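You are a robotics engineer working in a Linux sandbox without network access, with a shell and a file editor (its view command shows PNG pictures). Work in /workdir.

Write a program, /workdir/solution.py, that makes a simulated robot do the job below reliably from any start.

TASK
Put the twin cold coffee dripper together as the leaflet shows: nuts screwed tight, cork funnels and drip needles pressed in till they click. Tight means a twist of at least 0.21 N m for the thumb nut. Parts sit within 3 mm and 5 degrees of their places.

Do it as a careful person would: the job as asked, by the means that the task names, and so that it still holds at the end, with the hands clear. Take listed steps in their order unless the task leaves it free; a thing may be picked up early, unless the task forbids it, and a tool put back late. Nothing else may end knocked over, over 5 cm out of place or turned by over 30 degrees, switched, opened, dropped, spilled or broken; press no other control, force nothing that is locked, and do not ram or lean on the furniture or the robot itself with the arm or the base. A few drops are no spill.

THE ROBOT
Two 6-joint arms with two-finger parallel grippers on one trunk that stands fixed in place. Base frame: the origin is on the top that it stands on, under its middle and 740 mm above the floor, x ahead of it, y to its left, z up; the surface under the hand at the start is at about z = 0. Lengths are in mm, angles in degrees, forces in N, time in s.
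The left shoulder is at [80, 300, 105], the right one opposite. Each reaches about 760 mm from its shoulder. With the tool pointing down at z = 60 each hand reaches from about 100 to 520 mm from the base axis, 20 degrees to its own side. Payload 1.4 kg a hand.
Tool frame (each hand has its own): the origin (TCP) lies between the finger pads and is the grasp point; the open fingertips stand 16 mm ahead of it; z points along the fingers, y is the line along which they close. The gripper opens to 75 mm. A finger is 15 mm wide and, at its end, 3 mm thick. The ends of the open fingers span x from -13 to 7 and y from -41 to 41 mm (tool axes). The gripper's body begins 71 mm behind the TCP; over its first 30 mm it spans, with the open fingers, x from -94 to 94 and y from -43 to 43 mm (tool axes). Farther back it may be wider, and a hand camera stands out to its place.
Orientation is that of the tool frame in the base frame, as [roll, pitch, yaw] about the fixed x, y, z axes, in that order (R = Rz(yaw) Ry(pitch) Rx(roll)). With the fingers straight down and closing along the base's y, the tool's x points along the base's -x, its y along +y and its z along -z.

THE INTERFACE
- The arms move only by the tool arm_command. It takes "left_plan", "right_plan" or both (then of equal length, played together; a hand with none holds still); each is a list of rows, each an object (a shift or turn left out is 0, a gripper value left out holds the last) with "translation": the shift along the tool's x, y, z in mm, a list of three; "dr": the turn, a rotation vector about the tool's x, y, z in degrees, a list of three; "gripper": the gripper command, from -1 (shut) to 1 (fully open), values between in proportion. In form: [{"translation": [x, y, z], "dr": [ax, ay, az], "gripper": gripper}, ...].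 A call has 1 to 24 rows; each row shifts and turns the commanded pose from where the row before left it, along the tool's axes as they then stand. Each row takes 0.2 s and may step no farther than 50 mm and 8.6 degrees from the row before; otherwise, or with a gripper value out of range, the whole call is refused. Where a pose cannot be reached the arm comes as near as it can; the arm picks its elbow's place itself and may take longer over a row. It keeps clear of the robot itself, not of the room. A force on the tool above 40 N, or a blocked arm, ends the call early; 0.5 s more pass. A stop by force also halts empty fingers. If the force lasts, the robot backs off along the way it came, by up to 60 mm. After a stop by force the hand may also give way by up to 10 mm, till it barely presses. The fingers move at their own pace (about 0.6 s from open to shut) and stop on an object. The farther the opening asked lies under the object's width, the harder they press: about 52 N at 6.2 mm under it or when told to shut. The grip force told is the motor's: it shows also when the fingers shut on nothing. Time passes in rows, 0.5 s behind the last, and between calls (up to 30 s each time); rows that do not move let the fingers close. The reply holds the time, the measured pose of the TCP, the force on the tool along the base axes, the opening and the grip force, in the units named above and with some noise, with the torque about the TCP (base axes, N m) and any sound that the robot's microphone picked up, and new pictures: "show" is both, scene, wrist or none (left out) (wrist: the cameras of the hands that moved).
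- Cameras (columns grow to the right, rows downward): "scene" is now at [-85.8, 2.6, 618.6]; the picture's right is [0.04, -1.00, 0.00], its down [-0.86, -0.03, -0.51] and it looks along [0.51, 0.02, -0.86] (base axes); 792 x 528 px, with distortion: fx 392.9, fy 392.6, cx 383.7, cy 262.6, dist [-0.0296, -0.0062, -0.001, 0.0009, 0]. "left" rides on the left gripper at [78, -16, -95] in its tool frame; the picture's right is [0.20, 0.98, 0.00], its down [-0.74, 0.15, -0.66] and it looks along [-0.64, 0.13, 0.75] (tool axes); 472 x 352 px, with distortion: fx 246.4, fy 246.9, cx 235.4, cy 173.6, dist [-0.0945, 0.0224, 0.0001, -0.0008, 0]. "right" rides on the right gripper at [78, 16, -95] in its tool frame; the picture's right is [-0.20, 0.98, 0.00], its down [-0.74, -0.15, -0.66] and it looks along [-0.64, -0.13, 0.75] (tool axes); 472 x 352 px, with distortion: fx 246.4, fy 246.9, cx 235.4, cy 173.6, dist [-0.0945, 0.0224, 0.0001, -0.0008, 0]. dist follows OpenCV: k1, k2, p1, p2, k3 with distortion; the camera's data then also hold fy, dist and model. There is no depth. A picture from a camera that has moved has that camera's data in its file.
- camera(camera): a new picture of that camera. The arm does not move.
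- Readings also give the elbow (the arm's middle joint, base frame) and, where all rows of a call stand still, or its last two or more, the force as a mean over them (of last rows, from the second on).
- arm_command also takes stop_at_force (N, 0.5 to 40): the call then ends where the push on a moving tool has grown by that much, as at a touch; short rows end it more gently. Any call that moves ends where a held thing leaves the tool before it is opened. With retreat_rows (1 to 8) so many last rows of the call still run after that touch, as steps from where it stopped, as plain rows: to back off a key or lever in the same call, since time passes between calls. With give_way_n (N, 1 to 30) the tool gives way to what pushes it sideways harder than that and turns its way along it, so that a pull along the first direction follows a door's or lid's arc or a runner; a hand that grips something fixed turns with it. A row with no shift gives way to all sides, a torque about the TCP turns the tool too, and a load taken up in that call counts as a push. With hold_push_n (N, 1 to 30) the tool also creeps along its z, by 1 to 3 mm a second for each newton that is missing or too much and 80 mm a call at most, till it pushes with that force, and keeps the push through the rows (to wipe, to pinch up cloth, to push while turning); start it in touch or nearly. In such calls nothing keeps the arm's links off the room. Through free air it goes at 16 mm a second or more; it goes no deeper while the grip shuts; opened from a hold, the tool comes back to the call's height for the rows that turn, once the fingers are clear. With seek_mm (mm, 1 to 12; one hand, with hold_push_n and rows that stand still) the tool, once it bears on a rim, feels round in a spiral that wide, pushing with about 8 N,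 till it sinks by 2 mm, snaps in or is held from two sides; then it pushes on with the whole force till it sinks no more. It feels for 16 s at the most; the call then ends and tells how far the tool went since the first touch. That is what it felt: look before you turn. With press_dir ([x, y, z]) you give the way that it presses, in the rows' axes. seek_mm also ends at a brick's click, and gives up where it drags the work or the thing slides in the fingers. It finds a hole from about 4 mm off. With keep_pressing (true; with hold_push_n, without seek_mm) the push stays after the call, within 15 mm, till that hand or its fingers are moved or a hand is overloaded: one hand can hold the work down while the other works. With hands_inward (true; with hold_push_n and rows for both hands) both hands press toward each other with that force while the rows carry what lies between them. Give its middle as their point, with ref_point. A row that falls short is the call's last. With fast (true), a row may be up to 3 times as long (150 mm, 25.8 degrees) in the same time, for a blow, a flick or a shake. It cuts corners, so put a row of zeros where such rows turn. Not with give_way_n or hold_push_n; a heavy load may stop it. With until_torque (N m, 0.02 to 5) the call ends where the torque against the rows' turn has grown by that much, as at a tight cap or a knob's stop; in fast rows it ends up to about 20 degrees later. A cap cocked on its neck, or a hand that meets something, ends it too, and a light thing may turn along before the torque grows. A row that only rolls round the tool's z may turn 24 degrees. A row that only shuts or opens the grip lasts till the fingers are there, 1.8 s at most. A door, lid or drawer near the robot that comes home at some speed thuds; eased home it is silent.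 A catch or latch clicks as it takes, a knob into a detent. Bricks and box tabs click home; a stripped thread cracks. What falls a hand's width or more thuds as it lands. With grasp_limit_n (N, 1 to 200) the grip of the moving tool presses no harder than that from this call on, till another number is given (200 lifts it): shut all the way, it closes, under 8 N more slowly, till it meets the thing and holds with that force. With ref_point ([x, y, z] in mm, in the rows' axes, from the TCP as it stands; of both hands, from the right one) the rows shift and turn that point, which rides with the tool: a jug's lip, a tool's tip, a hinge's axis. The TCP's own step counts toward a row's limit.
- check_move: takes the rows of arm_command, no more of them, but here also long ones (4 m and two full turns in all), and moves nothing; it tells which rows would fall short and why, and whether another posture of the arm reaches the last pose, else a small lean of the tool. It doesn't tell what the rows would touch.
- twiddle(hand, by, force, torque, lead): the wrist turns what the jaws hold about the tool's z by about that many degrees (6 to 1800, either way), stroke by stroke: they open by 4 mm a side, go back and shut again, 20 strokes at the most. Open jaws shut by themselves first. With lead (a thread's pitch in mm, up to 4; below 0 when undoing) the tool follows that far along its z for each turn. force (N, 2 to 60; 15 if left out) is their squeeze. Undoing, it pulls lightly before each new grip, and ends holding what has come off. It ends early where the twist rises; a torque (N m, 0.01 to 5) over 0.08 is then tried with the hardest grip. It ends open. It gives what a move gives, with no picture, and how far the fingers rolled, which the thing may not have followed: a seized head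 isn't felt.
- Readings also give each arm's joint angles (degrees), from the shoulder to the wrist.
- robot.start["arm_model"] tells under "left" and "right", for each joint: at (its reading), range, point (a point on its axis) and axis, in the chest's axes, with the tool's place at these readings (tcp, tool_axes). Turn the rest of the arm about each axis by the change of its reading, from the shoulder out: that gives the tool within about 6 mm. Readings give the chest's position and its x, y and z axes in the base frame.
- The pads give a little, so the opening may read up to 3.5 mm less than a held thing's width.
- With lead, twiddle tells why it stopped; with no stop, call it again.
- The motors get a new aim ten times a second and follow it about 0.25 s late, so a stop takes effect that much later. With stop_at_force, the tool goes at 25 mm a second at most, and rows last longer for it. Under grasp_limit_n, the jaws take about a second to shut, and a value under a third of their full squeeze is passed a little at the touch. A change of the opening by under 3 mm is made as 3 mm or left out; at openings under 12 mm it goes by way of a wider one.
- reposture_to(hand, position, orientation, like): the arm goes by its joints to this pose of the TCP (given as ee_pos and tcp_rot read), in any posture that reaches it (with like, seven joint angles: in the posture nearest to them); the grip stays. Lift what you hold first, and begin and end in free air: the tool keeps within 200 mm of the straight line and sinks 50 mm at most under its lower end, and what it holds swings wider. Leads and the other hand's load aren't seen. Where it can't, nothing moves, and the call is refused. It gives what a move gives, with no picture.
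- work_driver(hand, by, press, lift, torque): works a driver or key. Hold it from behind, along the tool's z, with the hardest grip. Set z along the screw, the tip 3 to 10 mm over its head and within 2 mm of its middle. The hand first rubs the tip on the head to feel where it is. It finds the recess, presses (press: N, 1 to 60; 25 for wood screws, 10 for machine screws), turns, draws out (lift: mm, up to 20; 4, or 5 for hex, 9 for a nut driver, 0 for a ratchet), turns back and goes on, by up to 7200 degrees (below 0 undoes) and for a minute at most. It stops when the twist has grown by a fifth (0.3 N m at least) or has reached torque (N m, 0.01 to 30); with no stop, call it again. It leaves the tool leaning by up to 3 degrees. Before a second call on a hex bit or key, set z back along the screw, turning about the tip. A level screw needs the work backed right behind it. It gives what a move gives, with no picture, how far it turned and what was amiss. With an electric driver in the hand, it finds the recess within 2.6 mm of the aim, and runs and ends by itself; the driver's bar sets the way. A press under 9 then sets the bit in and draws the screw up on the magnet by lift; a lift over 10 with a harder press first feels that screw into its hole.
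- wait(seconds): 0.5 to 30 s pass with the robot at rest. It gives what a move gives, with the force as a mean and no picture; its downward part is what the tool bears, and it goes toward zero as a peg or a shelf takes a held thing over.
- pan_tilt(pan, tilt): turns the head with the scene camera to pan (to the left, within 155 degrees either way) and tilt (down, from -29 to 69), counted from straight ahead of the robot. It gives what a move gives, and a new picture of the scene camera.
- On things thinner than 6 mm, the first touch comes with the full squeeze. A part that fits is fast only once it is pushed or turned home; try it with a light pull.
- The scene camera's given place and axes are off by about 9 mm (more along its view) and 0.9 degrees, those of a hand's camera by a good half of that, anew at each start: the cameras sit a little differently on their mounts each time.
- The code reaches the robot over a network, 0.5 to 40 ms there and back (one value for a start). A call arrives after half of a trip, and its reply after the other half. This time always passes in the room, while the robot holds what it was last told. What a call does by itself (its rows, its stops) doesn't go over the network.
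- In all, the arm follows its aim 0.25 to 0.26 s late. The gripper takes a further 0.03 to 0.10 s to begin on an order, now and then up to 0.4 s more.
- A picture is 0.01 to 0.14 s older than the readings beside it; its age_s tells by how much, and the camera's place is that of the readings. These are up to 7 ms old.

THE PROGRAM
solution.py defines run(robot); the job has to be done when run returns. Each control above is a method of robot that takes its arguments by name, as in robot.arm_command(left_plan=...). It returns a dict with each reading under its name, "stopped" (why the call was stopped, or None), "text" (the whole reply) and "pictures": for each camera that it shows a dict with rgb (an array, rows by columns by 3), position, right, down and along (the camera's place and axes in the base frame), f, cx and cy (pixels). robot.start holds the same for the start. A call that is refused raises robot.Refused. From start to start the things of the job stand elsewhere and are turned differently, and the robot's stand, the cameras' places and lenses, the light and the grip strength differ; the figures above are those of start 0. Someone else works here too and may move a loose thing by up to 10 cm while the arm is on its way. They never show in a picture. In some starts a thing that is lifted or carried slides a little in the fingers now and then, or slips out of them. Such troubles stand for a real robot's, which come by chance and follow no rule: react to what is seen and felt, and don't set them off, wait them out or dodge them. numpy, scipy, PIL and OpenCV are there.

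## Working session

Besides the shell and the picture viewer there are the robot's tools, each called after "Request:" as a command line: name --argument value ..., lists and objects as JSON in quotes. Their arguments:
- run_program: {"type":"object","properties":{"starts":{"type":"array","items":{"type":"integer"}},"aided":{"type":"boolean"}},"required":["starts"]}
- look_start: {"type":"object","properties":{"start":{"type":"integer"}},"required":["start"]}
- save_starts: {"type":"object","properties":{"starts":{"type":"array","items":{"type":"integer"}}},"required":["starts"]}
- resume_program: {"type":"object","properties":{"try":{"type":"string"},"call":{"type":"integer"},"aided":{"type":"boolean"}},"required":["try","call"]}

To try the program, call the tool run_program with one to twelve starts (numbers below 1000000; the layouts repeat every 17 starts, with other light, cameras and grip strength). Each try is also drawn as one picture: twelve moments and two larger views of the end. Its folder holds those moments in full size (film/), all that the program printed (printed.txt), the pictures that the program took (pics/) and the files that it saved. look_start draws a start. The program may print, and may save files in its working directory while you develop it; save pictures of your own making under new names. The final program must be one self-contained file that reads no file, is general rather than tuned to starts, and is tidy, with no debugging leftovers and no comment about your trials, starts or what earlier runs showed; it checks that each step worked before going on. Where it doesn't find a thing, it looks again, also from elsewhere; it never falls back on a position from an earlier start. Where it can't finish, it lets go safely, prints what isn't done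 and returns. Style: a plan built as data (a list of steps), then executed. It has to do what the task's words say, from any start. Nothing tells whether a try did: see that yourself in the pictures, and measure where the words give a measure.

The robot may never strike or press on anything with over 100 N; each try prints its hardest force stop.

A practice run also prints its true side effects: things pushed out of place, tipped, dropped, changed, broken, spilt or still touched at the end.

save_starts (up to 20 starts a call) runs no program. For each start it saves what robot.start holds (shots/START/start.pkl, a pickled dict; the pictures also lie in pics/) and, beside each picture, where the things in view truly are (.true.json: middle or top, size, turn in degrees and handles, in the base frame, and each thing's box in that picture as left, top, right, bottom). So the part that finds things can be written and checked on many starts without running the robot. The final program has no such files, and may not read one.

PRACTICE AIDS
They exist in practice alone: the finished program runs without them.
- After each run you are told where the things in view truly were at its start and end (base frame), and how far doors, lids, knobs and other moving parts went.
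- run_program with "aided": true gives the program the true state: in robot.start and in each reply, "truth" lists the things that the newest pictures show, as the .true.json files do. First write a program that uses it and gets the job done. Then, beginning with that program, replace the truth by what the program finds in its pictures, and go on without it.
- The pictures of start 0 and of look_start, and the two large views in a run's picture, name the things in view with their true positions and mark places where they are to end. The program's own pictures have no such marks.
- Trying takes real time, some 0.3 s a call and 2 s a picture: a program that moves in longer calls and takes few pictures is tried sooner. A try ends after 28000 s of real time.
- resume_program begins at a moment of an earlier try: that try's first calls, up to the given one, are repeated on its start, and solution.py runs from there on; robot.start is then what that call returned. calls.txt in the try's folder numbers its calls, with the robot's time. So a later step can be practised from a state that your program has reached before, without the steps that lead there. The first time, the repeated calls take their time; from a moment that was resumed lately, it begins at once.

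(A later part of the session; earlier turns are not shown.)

```bash
cd /workdir; cat src/d_arm.py
```

```text
# ---------------------------------------------------------------------------
# The arms
# ---------------------------------------------------------------------------
class Trouble(Exception):
    """A step did not go as planned."""


class DeadEnd(Trouble):
    """A step cannot be done, and trying it again would not help."""


FULL_OPENING = 75.0
JOINT_LEVER = np.radians([450, 450, 400, 260, 200, 100])  # mm that the hand moves for a degree
JOINT_FLEX = np.array([0, 0.06, 0.04, 0.7, 0.7, 0])  # degrees per N m that the motors do not see
TRAVEL_POSTURE = np.array([0.0, -30.0, 90.0, 78.0, 0.0, 0.0])

# The left hand's camera and fingers in its tool frame; the right hand is their mirror image.
CAMERA_MOUNT = shift(77.85, -16.15, -95.2)
CAMERA_MOUNT[:3, :3] = Rotation.from_matrix([[0.2028, -0.7388, -0.6426], [0.9792, 0.1535, 0.1326], [0, -0.6561, 0.7546]]).as_matrix()
FINGER_HULL = np.array([[5.5, 0, 16.5], [5.5, 3, 16.5], [5.7, 7.7, -12], [6, 25, -52], [6, 25, -74], [-60, 25, -64],
                        [-60, 3, -46], [-8.5, 3, 12.5], [-8.5, 0, 12.5], [-60, 0, -46], [-60, 0, -64], [6, 0, -64]])
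FINGER_OUTLINES = {
    -1: [[(5.4, -2.8, 16.15), (5.7, -7.65, -11.8), (5.85, -25.2, -54.2), (6.1, -25, -62.1), (-59.7, -24.8, -62.4)],
         [(5.4, -2.8, 16.15), (3.8, -0.3, 17.5), (-9.3, 0.3, 10.6), (-60, -3.1, -46.2)]],
    1: [[(4.5, 0.3, 15.85), (5.2, 3, 16.2), (5.5, 7.7, -11.5), (4.9, 23.8, -48.5), (3.5, 25.4, -73.85)],
        [(4.5, 0.3, 15.85), (-6.7, -0.4, 13.7), (-52.1, 2, -37.55)],
        [(6.7, -34.7, -64.4), (7.15, -22.8, -64.4)], [(-2.2, -35.5, -64.3), (-20, -35.3, -63.9)]],
}
LINK_BALLS = {
    1: [(0, 0, z, 46) for z in (0, 40, 80, 125, 170, 215, 264)],
    2: [(-40, 0, 40, 44)] + [(-60, 0, z, 36) for z in (85, 125, 165, 205)],
    3: [(0, 0, 0, 42), (0, 0, 40, 42)],
    4: [(-45, 0, 0, 34), (-72, 0, 0, 34)],
    5: [(0, 0, 0, 42), (0, 0, 40, 40)],
}
HAND_BALLS = [(x, y, z, 21) for x, z in ((-76, -62), (-76, -82), (-44, -82), (-12, -82)) for y in (-26, 0, 26)]


def polyline(corners, spacing):
    return np.vstack([segment(a, b, spacing) for a, b in zip(corners, corners[1:])])


@dataclass(eq=False)
class Fingers:
    """The outline of a hand's own fingers, as a thing that edges can be fitted to."""
    lines: np.ndarray
    pose: np.ndarray
    foot = np.zeros(3)

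    def edges(self, eye, spacing):
        return apply(self.pose, self.lines[:, :3]), self.lines[:, 3:] @ self.pose[:3, :3].T


class Arm:
    """One arm: where its hand truly is, given what the motors read, and how to move it."""

    # Joint offsets, shift and tilt of the arm's foot, joint flex beyond the usual, shift of the hand.
    ERROR_SPREAD = np.array([0.5, 0.5, 0.5, 4, 4, 4, 8, 8, 5, 0.4, 0.4, 0.4, 0.04, 0.04, 0.3, 0.3, 3, 3, 3])

    def __init__(self, robot, name):
        self.robot, self.name, self.side = robot, name, SIDES[name]
        self.mount = np.diag([1.0, self.side, 1.0, 1.0]) @ CAMERA_MOUNT @ np.diag([self.side, 1.0, 1.0, 1.0])
        self.errors = np.zeros(len(self.ERROR_SPREAD))
        self.load = None
        self.hold = None  # how the load is held
        self.grip = None  # pose of the load in the tool frame
        self.bias = np.zeros(6)  # by how much the aim has to lead for the joints to arrive
        self.clicked = False
        self.shunned = []  # postures at which something went wrong
        self.read(robot.start)
        self.aim = self.joints

    # -- where the hand is --------------------------------------------------

    def read(self, reply):
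        tool = shift(*reply[f"{self.name}_ee_pos"])
        tool[:3, :3] = Rotation.from_euler("xyz", reply[f"{self.name}_tcp_rot"], degrees=True).as_matrix()
        self.joints = inverse_kinematics(tool, self.side, slack=np.inf)
        self.opening = reply[f"{self.name}_grip_width"]
        self.twist = reply[f"{self.name}_moment"][Z]
        self.reply = reply
        self.clicked |= "snap" in str(reply.get("heard"))
        if self.load:
            self.load.pose = self.tool() @ self.grip
        return reply

    def footing(self):
        return nudge(self.errors[6:12], np.array([LINKS[0][0, 3], self.side * ARM_SPACING, 0]))

    def camera(self, joints):
        return self.tool(joints) @ self.mount

    def misreading(self, joints):
        """By how much the joints truly stand beyond their readings."""
        return self.errors[:6] + (JOINT_FLEX + np.r_[0, self.errors[12:16], 0]) * weight_torques(joints)

    def links(self, joints):
        footing = self.footing()
        links = [footing @ pose for pose in link_poses(joints + self.misreading(joints), self.side)]
        return links[:6] + [links[6] @ shift(*self.errors[16:])]

    def tool(self, joints=None):
        return self.links(self.joints if joints is None else joints)[-1]

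    def joints_for(self, tool):
        joints = inverse_kinematics(inv(self.footing()) @ tool @ shift(*-self.errors[16:]), self.side)
        return joints - self.misreading(joints - self.misreading(joints))

    def margin(self, joints):
        """Degrees left to the nearest joint limit, also for the elbow as it truly stands: stretched, it spoils the readings."""
        elbow = inverse_kinematics(self.tool(joints), self.side)[..., 2]
        return np.minimum(joint_margin(joints), np.nan_to_num(elbow, nan=-99.0) - JOINT_RANGE[2, 0])

    def leaning_out(self, tools, angles, pivot):
        """Tool poses turned about a point of the tool, so that the fingers point further away from the arm's foot."""
        wrist = (tools @ inv(WRIST_TO_TCP))[..., :3, 3]
        outward = turn(Z, np.degrees(np.arctan2(wrist[..., 1] - self.side * ARM_SPACING, wrist[..., 0] - LINKS[0][0, 3])))
        about = tools @ shift(*pivot)
        about[..., :3, :3] = (outward @ turn(Y, -angles) @ inv(outward) @ about)[..., :3, :3]
        return about @ inv(shift(*pivot))

    def eased(self, tools, most, pivot):
        """Tool poses leaning out by as much as keeps the wrist off its stop."""
        excess = np.nan_to_num(self.joints_for(tools)[..., 3]) - (JOINT_RANGE[3, 1] - 3)
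        return self.leaning_out(tools, np.clip(excess, 0, most), pivot)

    def jacobian(self, joints, point):
        """For a degree of each joint, the shift (mm) of a point of the tool and the tool's turn (degrees)."""
        *links, tool = self.links(joints)
        axes = np.stack([link[..., :3, axis] for link, axis in zip(links, JOINT_AXES)], -2)
        levers = np.stack([(tool @ shift(*point) - link)[..., :3, 3] for link in links], -2)
        return np.concatenate([np.radians(np.cross(axes, levers)), axes], -1)

    def give(self, joints, point):
        """By how much the joints' aim has to lead for a point of the tool to press down with one newton."""
        return -np.degrees(self.jacobian(joints, point)[..., 2]) * (1 / JOINT_STIFFNESS + JOINT_FLEX / 1000)

    def softness(self, joints, point):
        """By how many mm the TCP's aim leads for each newton with which a point of the tool presses down."""
        return norm((self.give(joints, point)[..., None] * self.jacobian(joints, np.zeros(3))[..., :3]).sum(-2), axis=-1)

    def finger_points(self, corners, sign, opening):
        return (np.asarray(corners, float) + [0, sign * opening / 2, 0]) * [1, self.side, 1]

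    def body_balls(self):
        """Balls (x, y, z, radius) that cover the whole arm as it stands."""
        links, hand = self.links(self.joints), self.hand_balls(self.opening)
        parts = [(links[link], np.array(balls, float)) for link, balls in LINK_BALLS.items()] + [(links[6], hand[hand[:, 3] > 0])]
        parts.append((links[6], np.array([(x, y, z, 30) for x, z in ((-5, -8), (-20, -45)) for y in (-35, 35)], float)))
        parts.append((links[0], np.array([(0, 0, 25, 44), (8, 0, 65, 48)], float)))
        return np.vstack([np.c_[apply(pose, balls[:, :3]), balls[:, 3]] for pose, balls in parts])

    def hand_balls(self, opening):
        """Balls (x, y, z, radius) in the tool frame that cover the gripper and its camera."""
        outline = np.vstack([FINGER_HULL, polyline([*FINGER_HULL, FINGER_HULL[0]], 7)[:, :3]])
        fingers = np.vstack([self.finger_points(outline * [1, sign, 1], sign, opening) for sign in (1, -1)])
        stalk = np.linspace(self.mount[:3, 3], [0, 0, -110], 5)
        return np.vstack([np.c_[fingers, np.zeros(len(fingers))], HAND_BALLS, np.c_[stalk, [16, 9, 9, 9, 9]]])

    # -- pictures -------------------------------------------------------------

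    def view(self, reply=None):
        """The hand camera's picture, from the given reply or newly taken, with the fingers masked."""
        reply = reply or self.robot.camera(camera=self.name)
        view = View(reply["pictures"][self.name], self)
        view.pose = self.mount
        for sign in (1, -1):
            view.mask_hull(self.finger_points(FINGER_HULL * [1, sign, 1], sign, self.opening), 2)
        view.mask_hull(np.array([(x, y, z) for x in (-70, 7) for y in (-60, 60) for z in (-70, -74)], float), 3)
        view.screen = (shift(x=-8) @ self.mount)[X]
        view.reading, view.pose = self.joints, self.camera(self.joints)
        return view

    def find_camera_mount(self, reply):
        """Fit the camera's place on the hand to the outline of the open fingers; tells whether that worked."""
        lines = np.vstack([polyline(self.finger_points(corners, sign, self.opening), 2.0)
                           for sign, outlines in FINGER_OUTLINES.items() for corners in outlines])
        view, fingers = View(reply["pictures"][self.name]), Fingers(lines, np.eye(4))
        view.pose = self.mount
        align([view], [fingers], [], self.mount, [5, 5, 5, 0.4, 0.4, 0.4], (4, 3, 2, 2, 1.5, 1.5), search=True)
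        found = view.agreement(fingers, [])[0] > 0.75
        if found:
            self.mount = inv(fingers.pose) @ self.mount
        return found

    # -- moving ---------------------------------------------------------------

    def follow(self, waypoints, opening=None, rest=1, pace=1.0, **options):
        """Send the joints' aim through the waypoints. Returns the last reply."""
        aims = [self.aim]
        for waypoint in within_range(waypoints):
            start, count = aims[-1], 1
            while not fits_rows(link_poses(np.linspace(start, waypoint, count + 1), self.side)[-1], pace):
                count += 1 + count // 8
            aims += list(np.linspace(start, waypoint, count + 1)[1:])
        return self.send(aims[1:] + [aims[-1]] * rest, {} if opening is None else {0: opening}, **options)

    def send(self, aims, openings, show="none", **options):
        """Send one row for each aim of the joints; openings maps the number of a row to the opening asked from there on."""
        aims = within_range(aims)
        poses = link_poses(np.array([self.aim, *aims]), self.side)[-1]
        steps = inv(poses[:-1]) @ poses[1:]
        rows = [{"translation": step[:3, 3].tolist(), "dr": spin.tolist()} for step, spin in zip(steps, rotation_vector(steps))]
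        for number, opening in openings.items():
            rows[number]["gripper"] = float(np.clip(2 * opening / FULL_OPENING - 1, -1, 1))
        for first in range(0, len(rows), 24):
            last = min(first + 24, len(rows))
            reply = self.command(rows[first:last], show=show if last == len(rows) else "none", **options)
            self.aim = aims[last - 1]
        return reply

    def command(self, rows, **options):
        try:
            reply = self.read(self.robot.arm_command(**{f"{self.name}_plan": rows}, **options))
        except self.robot.Refused as refusal:
            raise Trouble(f"the {self.name} arm refused to move: {refusal}") from refusal
        if "out of reach" in reply["text"]:
            self.shunned.append(self.joints)
            raise Trouble(f"the {self.name} arm fell short")
        if reply["stopped"]:
            raise Trouble(f"the {self.name} arm was {reply['stopped']}")
        return reply

    def resync(self, joints=None):
        """Give the arm an absolute aim, which rows alone cannot."""
        joints = self.joints if joints is None else joints
        pose = link_poses(joints, self.side)[-1]
        angles = Rotation.from_matrix(pose[:3, :3]).as_euler("xyz", degrees=True)
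        try:
            self.read(self.robot.reposture_to(hand=self.name, position=pose[:3, 3].tolist(), orientation=angles.tolist(),
                                              like=self.reply[f"{self.name}_joint angles"]))
            self.aim = joints
        except self.robot.Refused:
            self.aim = self.joints

    def glide(self, tools, rest=0, **options):
        """Move through nearby tool poses, one row each."""
        joints = self.joints_for(np.array(tools))
        if joint_margin(joints).min() < -3:
            raise Trouble(f"the {self.name} arm does not reach there")
        return self.follow(joints + self.bias, rest=rest, **options)

    def learn_bias(self, tool, gain):
        self.bias = np.clip(self.bias + gain * (self.joints_for(tool) - self.joints), -3, 3)

    def settle(self, tool, tolerance=1.5):
        """Creep up on a tool pose in free air."""
        for most in (22, 9, 9):  # at first the joints' friction alone may hold the hand up
            error = self.tool()[:3, 3] - tool[:3, 3]
            DEV("settle", error, self.reply[f"{self.name}_contact_force"])
            if norm(error / [1, 1, 1.5]) < tolerance:
                return
            if error[2] > most:
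                self.shunned.append(self.joints)
                raise Trouble(f"the {self.name} hand has come down on something")
            self.learn_bias(tool, 0.8)
            self.glide([tool])


class Head:
    """The scene camera on its mast."""

    ERROR_SPREAD = np.array([6, 6, 8, 0.5, 0.5, 0.5])  # shift and tilt of the camera on its mount

    def __init__(self, robot, arms):
        self.robot, self.arms = robot, arms
        self.errors = np.zeros(6)

    def camera(self, told):
        return told @ nudge(self.errors)

    def view(self, reply):
        view = View(reply["pictures"]["scene"], self)
        view.pose = self.camera(view.reading)
        for arm in self.arms:
            view.mask_balls(arm.body_balls() + [0, 0, 0, 8])
        return view

    def look(self, pan, tilt=55.0):
        return self.view(self.robot.pan_tilt(pan=float(np.clip(pan, -80, 80)), tilt=tilt))


def within_range(joints):
    if np.isnan(joints).any():
        raise Trouble("the arm is too short for that")
    return np.clip(joints, JOINT_RANGE[:, 0] + 0.3, JOINT_RANGE[:, 1] - 0.3)


def fits_rows(poses, pace):
    steps = inv(poses[:-1]) @ poses[1:]
    return norm(steps[:, :3, 3], axis=1).max() <= 45 * pace and norm(rotation_vector(steps), axis=1).max() <= 8 * pace


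# ---------------------------------------------------------------------------
# Keeping clear of things
# ---------------------------------------------------------------------------
ROBOT_BODY = [Thing("mast", standing(-40, 0), Shape([Round(52, 0, 700)]))] + [
    Thing("arm foot", standing(60, side * ARM_SPACING), Shape([Round(50, 0, 130), Block(36, 100, 0, 6)])) for side in (1, -1)]
KEEP_OUT = [Thing("mast", standing(-20, 0), Shape([Round(60, 0, 700)]))] + [  # the body as the robot guards it
    Thing("arm foot", standing(66, side * ARM_SPACING), Shape([Round(56, 0, 110), Block(43, 118, 0, 58)])) for side in (1, -1)]
PARKED = {side: np.array([135.0 * side, 20.0, 55.0, 75.0, 0.0, 0.0]) for side in (1, -1)}
PARKED_ARMS = {side: Thing("upper arm", link_poses(PARKED[side], side)[1], Shape([Round(48, 0, 290)])) for side in (1, -1)}
SELF_GAP = 8.0  # the robot refuses to come nearer than this to its own upper arm
CLOSE_BONUS = 8.0
THINGS, BODY, CLUTTER, HAND_HEIGHT, LOAD_HEIGHT = range(5)  # the gaps that a Clearance tells
TRAVEL_ROOM = np.array([28.0, 22.0, 28.0, 112.0, 112.0])  # high enough to pass over any loose part


def gaps(points, radii, obstacles):
    """For each of a stack of point sets, the smallest gap to the obstacles, up to 60 mm."""
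    gap = np.full(len(points), 60.0)
    for thing in obstacles:
        near = thing.near(points, 60 + radii)
        if near.any():
            distance = np.full(near.shape, np.inf)
            distance[near] = thing.distance(points[near])
            gap = np.minimum(gap, (distance - radii).min(1))
    return gap


def carried(links, *parts):
    """Middles and radii of the balls that ride on the given links, for a stack of postures."""
    points = [balls[:, :3] @ links[link][:, :3, :3].transpose(0, 2, 1) + links[link][:, None, :3, 3] for link, balls in parts]
    return np.concatenate(points, 1), np.concatenate([balls[:, 3] for link, balls in parts])


def lowest(points, radii):
    return (points[..., 2] - radii).min(1)


class Clearance:
    """Tells how far an arm in given postures, with what it carries, stays from everything else.

    The hand is meant to come close to the things in `close`, so its gaps to those count for more.
    The cargo, given as points in the tool frame, is not checked against its mates.
    """

    def __init__(self, arm, obstacles, clutter, opening, cargo=None, close=(), mates=()):
        self.arm, self.clutter, self.close, self.mates = arm, [clutter], list(close), mates
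        self.obstacles = [thing for thing in obstacles if thing not in close and thing is not arm.load] + clutter.furniture
        self.hand, self.held = (6, arm.hand_balls(opening)), [] if cargo is None else [(6, np.c_[cargo, np.zeros(len(cargo))])]
        self.upper_end = (1, np.array(LINK_BALLS[1][2:], float))
        self.limbs = [(link, np.array(balls, float)) for link, balls in LINK_BALLS.items() if link > 1]

    def __call__(self, joints):
        flat = np.reshape(joints, (-1, 6))
        usable = joint_margin(flat) > -1
        found = np.full((len(flat), len(TRAVEL_ROOM)), -999.0)
        if usable.any():
            found[usable] = self.smallest_gaps(flat[usable])
        for posture in self.arm.shunned:
            found[:, BODY] = np.fmin(found[:, BODY], travel(flat, posture) / 2 - 15)
        return found.reshape(np.shape(joints)[:-1] + found.shape[1:])

    def smallest_gaps(self, joints):
        links = self.arm.links(joints)
        arm, hand, front = carried(links, self.upper_end, *self.limbs), carried(links, self.hand), carried(links, self.hand, *self.held)
        things = [gaps(*hand, self.obstacles), gaps(*hand, self.close) + CLOSE_BONUS, gaps(*arm, self.obstacles + self.close)]
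        if self.held:
            things.append(gaps(*carried(links, *self.held), [thing for thing in self.obstacles + self.close if thing not in self.mates]))
        return np.c_[np.min(things, 0), self.guarded_gaps(joints), np.minimum(gaps(*front, self.clutter), gaps(*arm, self.clutter)),
                     np.minimum(lowest(*hand), lowest(*carried(links, *self.limbs))), lowest(*front)]

    def guarded_gaps(self, joints):
        """The gaps to the robot itself, which it reckons from the readings of the joints."""
        links, body = link_poses(joints, self.arm.side), KEEP_OUT + [PARKED_ARMS[-self.arm.side]]
        front = carried(links, self.hand, *self.held)
        along, offset = links[1][:, None, :3, 2], front[0] - links[1][:, None, :3, 3]
        beside = offset - along * np.clip((offset * along).sum(-1, keepdims=True), 0, LINKS[2][2, 3])
        return np.min([(norm(beside, axis=-1) - front[1]).min(1) - LINK_BALLS[1][0][3] - SELF_GAP, gaps(*front, body),
                       gaps(*carried(links, *self.limbs), body), gaps(*carried(links, self.upper_end), KEEP_OUT[:1])], 0)


def travel(a, b):
    return norm((np.asarray(a) - b) * JOINT_LEVER, axis=-1)


def find_route(start, goal, clearance, room=TRAVEL_ROOM):
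    """Waypoints from one posture to another that keep room around the arm, less near both ends."""
    start_gaps, goal_gaps = clearance(np.array([start, goal])) - 1.5

    def roomy(path):
        near_ends = np.minimum(start_gaps + 0.12 * travel(path, start)[:, None], goal_gaps + 0.12 * travel(path, goal)[:, None])
        return (clearance(path) >= np.minimum(room, near_ends)).all()

    def free(a, b):
        path = np.linspace(a, b, int(travel(a, b) / 14) + 3)
        return all(roomy(path[k::3]) for k in range(3))

    if free(start, goal):
        return [goal]
    random = np.random.default_rng(0)
    raised = [np.r_[end[0], TRAVEL_POSTURE[1:]] for end in (start, goal)]
    vias = [end + share * (high - end) for share in (0.25, 0.5, 1.0) for end, high in zip((start, goal), raised)]
    vias[4:4] = [(start + goal) / 2 + share * ((raised[0] + raised[1]) - (start + goal)) / 2 for share in (0.3, 0.6)]
    trees = [[[start]], [[goal]]]
    for attempt in range(250):
        if attempt < len(vias):
            via = vias[attempt]
        else:
            ends = random.permutation([start, goal, *raised])
            via = ends[0] + random.uniform(0, 0.7) * (ends[1] - ends[0]) + random.normal(0, [12, 10, 10, 12, 10, 15])
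        if not roomy(via[None]):
            continue
        branches = []
        for tree in trees:
            nearest = sorted(tree, key=lambda branch: travel(branch[-1], via) + 40 * len(branch))[:3]
            branch = next((branch for branch in nearest if free(branch[-1], via)), None)
            if branch:
                tree.append(branch + [via])
                branches.append(branch)
        if len(branches) == 2:
            return (branches[0] + [via] + branches[1][::-1])[1:]
    if room[THINGS] > 15:
        return find_route(start, goal, clearance, room - 9)
    raise Trouble("there is no free way for the arm")
```

```bash
cd /workdir; sed -n 1,290p src/j_job.py
```

```text
# ---------------------------------------------------------------------------
# Handling the parts
# ---------------------------------------------------------------------------
HOVER = 10.0  # height over a rim from which the hand looks before it goes in
PRESSING_FORCES = (19, 19, 19, 19, 22, 22, 22, 26, 26, 26, 30, 30)  # N, one after the other
PRELOAD = 12.0  # N with which a press begins
PRELOAD_LEAD = 66.0  # by which the aim may lead for that; the robot stops an arm that trails by much more
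AT_EASE = (-1.2, 0.0, -6.0)  # the aim at which the hand neither lifts nor drags a part that it has pressed in
THREAD_TURNS, THREAD_PITCH = 6.0, 1.0
TIGHT_TWIST = 0.30  # N m; safely over what is asked, and under that at which the fingers slip
LEAST_TWIST = 0.25  # as the mean of many readings, where the fingers do slip


def spiral(count):
    """Offsets along and across the camera's view that cover ever more ground around the middle."""
    return [np.sqrt(k) * np.array([1.4 * np.cos(2.4 * k), 0.8 * np.sin(2.4 * k), 0]) for k in range(count)]


def looks_seated(thing, off):
    """Whether a part that seems to be off its place by a shift and a turn may still be in it; it cannot be too low."""
    return norm(off[:2]) < 5 and off[2] < 3.5 and norm(off[3:5]) < (3.5 if thing.shape.height > 50 else 6)


class Job(Workplace):
    """The steps of the plan."""

    def __init__(self, robot):
        super().__init__(robot)
        self.way_out = []  # postures that lead back up from where the hand has gone down
        self.turned = {}  # degrees by which each nut has been screwed down
        self.slides = []  # a part for each time that it has seemed to slide
        self.fastened = set()  # the parts that have clicked or are tight

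    # -- places ---------------------------------------------------------------

    def seat_pose(self, step):
        return self.world.seat(*step.key)

    def beside(self, step):
        return [thing for (kind, place), thing in self.world.fitted.items() if kind in SEATS[step.kind].beside and place * step.place >= 0]

    def seat_berth(self, step):
        seat, world = SEATS[step.kind], self.world
        assembly = [world.base, *world.fitted.values()]
        obstacles = [thing for thing in world.things if thing.kind != step.kind or thing in assembly]
        return Berth(step.kind, HOLDS[step.kind], raised(self.seat_pose(step), seat.stop), seat.rims[0] + HOVER - seat.stop,
                     obstacles, world.clutter, self.beside(step), assembly)

    def sources(self, kind):
        """Berths of the parts that are still to be fitted; of one alone, if that is astray."""
        world, berths = self.world, []
        loose = [thing for thing in world.of_kind(kind) if thing not in world.fitted.values()]
        for thing in [thing for thing in loose if world.astray(thing)][:1] or loose:
            hold, surface = hold_for(kind, thing.pose), apply(thing.pose, thing.shape.surface)
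            touching = [other for other in world.things if other is not thing and other.distance(surface).min() < 3]
            lift = max(hold.lift, (SEATS[kind].rims[0] + HOVER) * world.on_base(thing))
            berths.append(Berth(kind, hold, thing.pose, lift, world.things, world.clutter, [thing] + touching))
        return berths

    def free_spots(self, kind, hold, tilt):
        """Berths where a part can be left on the bare table, the roomiest first; the shelf goes back on its rest."""
        world = self.world
        obstacles = [thing for thing in world.things if thing is not self.arm.load]
        if tilt:
            stances = [resting(kind, tilt, yaw) for yaw in range(0, 360 if tilt < 180 else 1, 45)]
        else:
            stances = [turn(Z, yaw_of(world.base.pose) + yaw) for yaw in {"leg": (0, 90), "needle": (), "shelf": ()}.get(kind, (0,))]
            for rest in world.of_kind("shelf rest") if kind == "shelf" else ():
                yield Berth(kind, hold, raised(rest.pose, rest.shape.height), hold.lift, obstacles, world.clutter, [rest], [rest])
        places = np.array([(x, y, 0) for x in range(140, 500, 20) for y in range(-600, 601, 20)], float)
        room = np.min([thing.distance(places + 10 * UP) for thing in obstacles + ROBOT_BODY + [world.clutter]], 0)
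        room[~world.near_base(places, 380)] = 0
        while room.max() > 50:
            place = places[room.argmax()]
            room[norm(places - place, axis=1) < 50] = 0
            for stance in stances:
                yield Berth(kind, hold, shift(*place) @ stance, hold.lift, obstacles, world.clutter, mates=[])

    # -- going down to a berth and back up --------------------------------------

    def descend(self, way):
        """From the top of a way up to where it becomes straight, and a picture from there."""
        self.way_out = within_range(way)
        return self.arm.view(self.arm.follow(way[:-SLANT_STEPS - 2:-1], rest=2, show="wrist"))

    def mark_way_out(self, berth, grasp):
        """Leave by the way up from a berth rather than by the way the hand came, if the arm reaches all along it."""
        way = berth.way_up(self.arm, grasp)
        if not np.isnan(way).any():
            self.way_out = way

    def leave(self):
        """Back up to the height for travelling, and a picture from there."""
        arm, way = self.arm, self.way_out
        self.way_out = []
        nearest = norm(arm.tool(way)[:, :3, 3] - arm.tool()[:3, 3], axis=1).argmin()
        return arm.view(arm.follow(way[min(nearest + 1, len(way) - 1):] + arm.bias, rest=2, show="wrist"))

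    def steer(self, poses, **options):
        """Move the load through nearby poses."""
        return self.arm.glide(self.holding(np.array(poses)), **options)

    def holding(self, poses):
        arm = self.arm
        return arm.eased(poses @ inv(arm.grip), arm.hold.cant, arm.grip[:3, 3])

    def height_over(self, goal):
        return self.arm.load.foot[2] - goal[2, 3]

    # -- taking -----------------------------------------------------------------

    def fetch(self, step):
        """Take up a part in such a way that it can be brought to its place."""
        for attempt in range(10):
            if not self.world.searched or not self.sources(step.kind):
                self.search()
            if not self.sources(step.kind):
                self.world.trust_hint(step.kind)
            sources, seat = self.sources(step.kind), self.seat_berth(step)
            if not sources:
                raise DeadEnd(f"no {step.kind} is to be found")
            carry = self.next_carry(sources, seat)
            if self.take(carry, wary=attempt < 3):
                if carry.target is seat:
                    return
                self.set_down(carry.target)
        raise Trouble(f"the {step.kind} is not where it seemed to be")

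    def next_carry(self, sources, seat):
        """The way to bring a part to its seat or, if it lies awkwardly, to a handier spot first."""
        kind, hold, thing = seat.kind, sources[0].hold, sources[0].close[0]
        direct = Carry(NO_MERIT) if self.world.astray(thing) and kind != "needle" else best_carry(sources, seat, self.arms)
        if direct.merit > GOOD_MERIT:
            return direct
        options = [replace(direct, merit=direct.merit + DETOUR)] if direct.arm else []
        tilts = (0,) if thing.upright else [tilt for tilt in righting_tilts(kind) if -45 < tilt_of(thing.pose) - tilt < MOST_TURN]
        for tilt, spot in ((tilt, spot) for tilt in tilts for spot in self.free_spots(kind, hold, tilt)):
            carry, cost = best_carry(sources, spot, self.arms, staging=True), 25 * (tilt > LYING)
            onward = self.onward_carry(spot, seat) if carry.arm else carry
            if onward.arm:
                options.append(replace(carry, merit=min(carry.merit, onward.merit - 10) - cost))
            if any(option.merit > GOOD_MERIT + DETOUR - cost - 2 * len(options) for option in options):  # ever less choosy
                break
        if not options:
            raise Trouble(f"neither hand can get at the {kind}")
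        return max(options, key=lambda option: option.merit)

    def onward_carry(self, spot, seat):
        """The carry that would have to follow, were a part left at a spot."""
        tilt, stood = tilt_of(spot.pose), standing(*spot.pose[:2, 3], 0, yaw_of(spot.pose))
        stop = (replace(spot, pose=stood) if 0 < tilt < LYING else spot).as_source()
        if tilt < LYING or spot.kind == "needle":
            return best_carry([stop], seat, self.arms)
        risen = stood @ resting(spot.kind, max(less for less in righting_tilts(spot.kind) if less < tilt - 1), 0)
        return best_carry([stop], replace(spot, hold=stop.hold, pose=risen), self.arms, staging=True)

    def take(self, carry, wary):
        """Take up a part; tells whether things were as expected, and it did. If wary, it checks the neighbours, and the part twice."""
        self.use(carry.arm)
        arm, world, source = self.arm, self.world, carry.source
        thing, hold = source.close[0], source.hold
        DEV("take", thing.kind, thing.foot, arm.name, carry.merit, 180 - tilt_of(carry.grasp), heading_of(thing.pose @ carry.grasp), "to", carry.target.pose[:3, 3], tilt_of(carry.target.pose))
        views = [self.go_and_look(source.way_up(arm, carry.grasp)[-1], hold.opening)]
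        near = [other for other in world.things if other.kind in LOOSE_KINDS and other not in world.fitted.values()
                and other is not thing and wary and norm(other.foot - thing.foot) < 200 and views[0].steepness(other.foot) > 0.5]
        as_known = world.review(views[0], [thing] + near)
        DEV("view", "approach", views[0], [thing] + near, world.things)
        if as_known:
            views.append(self.descend(replace(source, pose=thing.pose).way_up(arm, carry.grasp)))
            as_known = world.review(views[1], [thing] * wary)
            if not as_known:
                DEV("view", "look", views[1], [thing], world.things)
                views.append(self.leave())
        if not as_known:
            world.find_missing(views[-1])
            if thing not in world.things:
                arm.shunned.append(views[0].reading)
            return False
        if thing.kind in world.lost_kinds and correct_way_up(views, thing, world.things):
            self.leave()
            return False
        pose = pinpoint(views, thing, world.things)
        DEV("view", "look", views[1], [Thing(thing.kind, pose)], [other for other in world.things if other is not thing])
        DEV("truth", arm, Thing(thing.kind, pose))
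        self.mark_way_out(replace(source, pose=pose), carry.grasp)
        tool = pose @ carry.grasp
        heights = np.linspace(source.lift, 1, int(source.lift / 10) + 2)[1:]
        arm.glide(arm.eased(np.array([raised(tool, height) for height in heights]), hold.cant, hold.pads))
        arm.settle(tool)
        self.close_on(source)
        slip = difference(inv(arm.tool()) @ pose, inv(carry.grasp), hold.pads)
        arm.load, arm.hold, arm.grip = thing, hold, nudge(slip * [1, 0, 1, 0, 1, 0], hold.pads) @ inv(carry.grasp)
        DEV("gripped", arm.opening, slip)
        if thing.kind == "shelf" and not world.of_kind("shelf rest"):
            world.things.append(Thing("shelf rest", pose @ shift(z=-FIXTURES["shelf"][0])))
        self.check_load(self.leave(), carry.target)
        return True

    def check_load(self, view, target):
        """Make sure that the part is still between the fingers, and that it has not slid on its way to a seat."""
        arm, thing = self.arm, self.arm.load
        if abs(arm.opening - arm.hold.width) > 5:
            raise Trouble(f"the {thing.kind} has left the fingers")
        others = [other for other in self.world.things if other is not thing]
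        slid, proof = find_slide(view, thing, arm.tool() @ shift(*arm.hold.pads), opaque(others))
        DEV("truth", arm, thing)
        DEV("view", "inhand", view, [slid if proof > arm.hold.proof else thing], others)
        if proof > arm.hold.proof * (1 + 0.6 * self.slides.count(thing)):  # a misleading glint would show again each time
            DEV("SLID", slid.foot - thing.foot, proof)
            self.slides.append(thing)
            thing.pose, arm.grip = slid.pose, inv(arm.tool()) @ slid.pose
            if self.world.base in target.mates and thing.kind != "needle":
                raise Trouble(f"the {thing.kind} has slid in the fingers")

    # -- putting ----------------------------------------------------------------

    def bring(self, berth):
        """Carry the load to just above a berth. Returns its turn there, and a picture."""
        arm = self.arm
        merit, grasp = berth.best(arm, inv(arm.grip))
        DEV("bring", merit, heading_of(berth.pose @ grasp))
        if merit < NO_MERIT:
            raise Trouble(f"the {berth.kind} cannot be brought there as it is held")
        spin = grasp @ arm.grip
        self.check_load(self.go_and_look(berth.way_up(arm, grasp)[-1]), berth)
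        view = self.descend(berth.way_up(arm, spin @ inv(arm.grip)))
        self.check_load(view, berth)
        return spin, view

    def set_down(self, spot):
        goal = spot.pose @ self.bring(spot)[0]
        self.poise(raised(goal, 12), 2.0)
        self.touch_down(goal, -5, 3.5)

    def put_straight_down(self):
        load, self.way_out = self.arm.load, self.arm.joints[None]
        height = apply(load.pose, load.shape.surface)[:, 2].min()
        self.touch_down(raised(load.pose, -height), height - 6, 14)

    def touch_down(self, goal, start, lag):
        """Lower the load from a height over a pose till it lags by so much, and leave it there."""
        for height in np.arange(start, -36, -6):
            if not self.lower(goal, height, height + lag, 0):
                break
        self.let_go(shift(*(self.arm.load.foot - goal[:3, 3])[:2]) @ goal)
        self.leave()

    def put_aside(self, upright=False):
        """Set the load down on the best of the free spots, if there is any; lying only if it has to be, and may."""
        arm = self.arm
        for tilt in (0,) if upright else dict.fromkeys((0, *righting_tilts(arm.load.kind))):
            spots = list(self.free_spots(arm.load.kind, arm.hold, tilt))
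            merits = [spot.best(arm, inv(arm.grip))[0] - 0.02 * norm(spot.pose[:3, 3] - arm.load.foot) for spot in spots]
            if max(merits, default=NO_MERIT) > NO_MERIT:
                return self.set_down(spots[np.argmax(merits)])

    def let_go(self, pose):
        thing, self.arm.load = self.arm.load, None
        thing.pose = pose
        self.release(self.arm.hold.opening)
        if any(abs(tilt_of(pose) - tilt) < 5 for tilt in TIPPING_TILTS.get(thing.kind, ())):
            self.world.lose(thing)

    def release(self, opening):
        """Take the strain off the arm, then open the fingers."""
        self.arm.follow([self.arm.joints], rest=0)
        self.arm.follow([self.arm.aim], opening=opening, rest=3)

    def poise(self, pose, tolerance=0.9):
        """Bring the load to rest at a pose, always coming from above so that the joints' friction acts alike."""
        arm = self.arm
        for _ in range(5):
            self.steer([raised(pose, height) for height in (5.5, 5.5, 2.5, 0)])
            error = arm.load.foot - pose[:3, 3]
            good = norm(error[:2]) < tolerance and abs(error[2]) < 3.5
            DEV("poise", error)
            if norm(error) > 20:
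                arm.shunned.append(arm.joints)
                raise Trouble(f"the {arm.load.kind} has met something")
            arm.learn_bias(self.holding(pose), 0.3 if good else 0.7)
            if good:
                return

    def lower(self, goal, end, enough, shove):
        """Lower the load to a height over a pose, with a push if it sticks; tells whether it came down far enough."""
        arm, start = self.arm, self.height_over(goal)
        if start > end + 2:
            self.steer([raised(goal, height) for height in np.linspace(start, end, int((start - end) / 4) + 2)[1:]])
```

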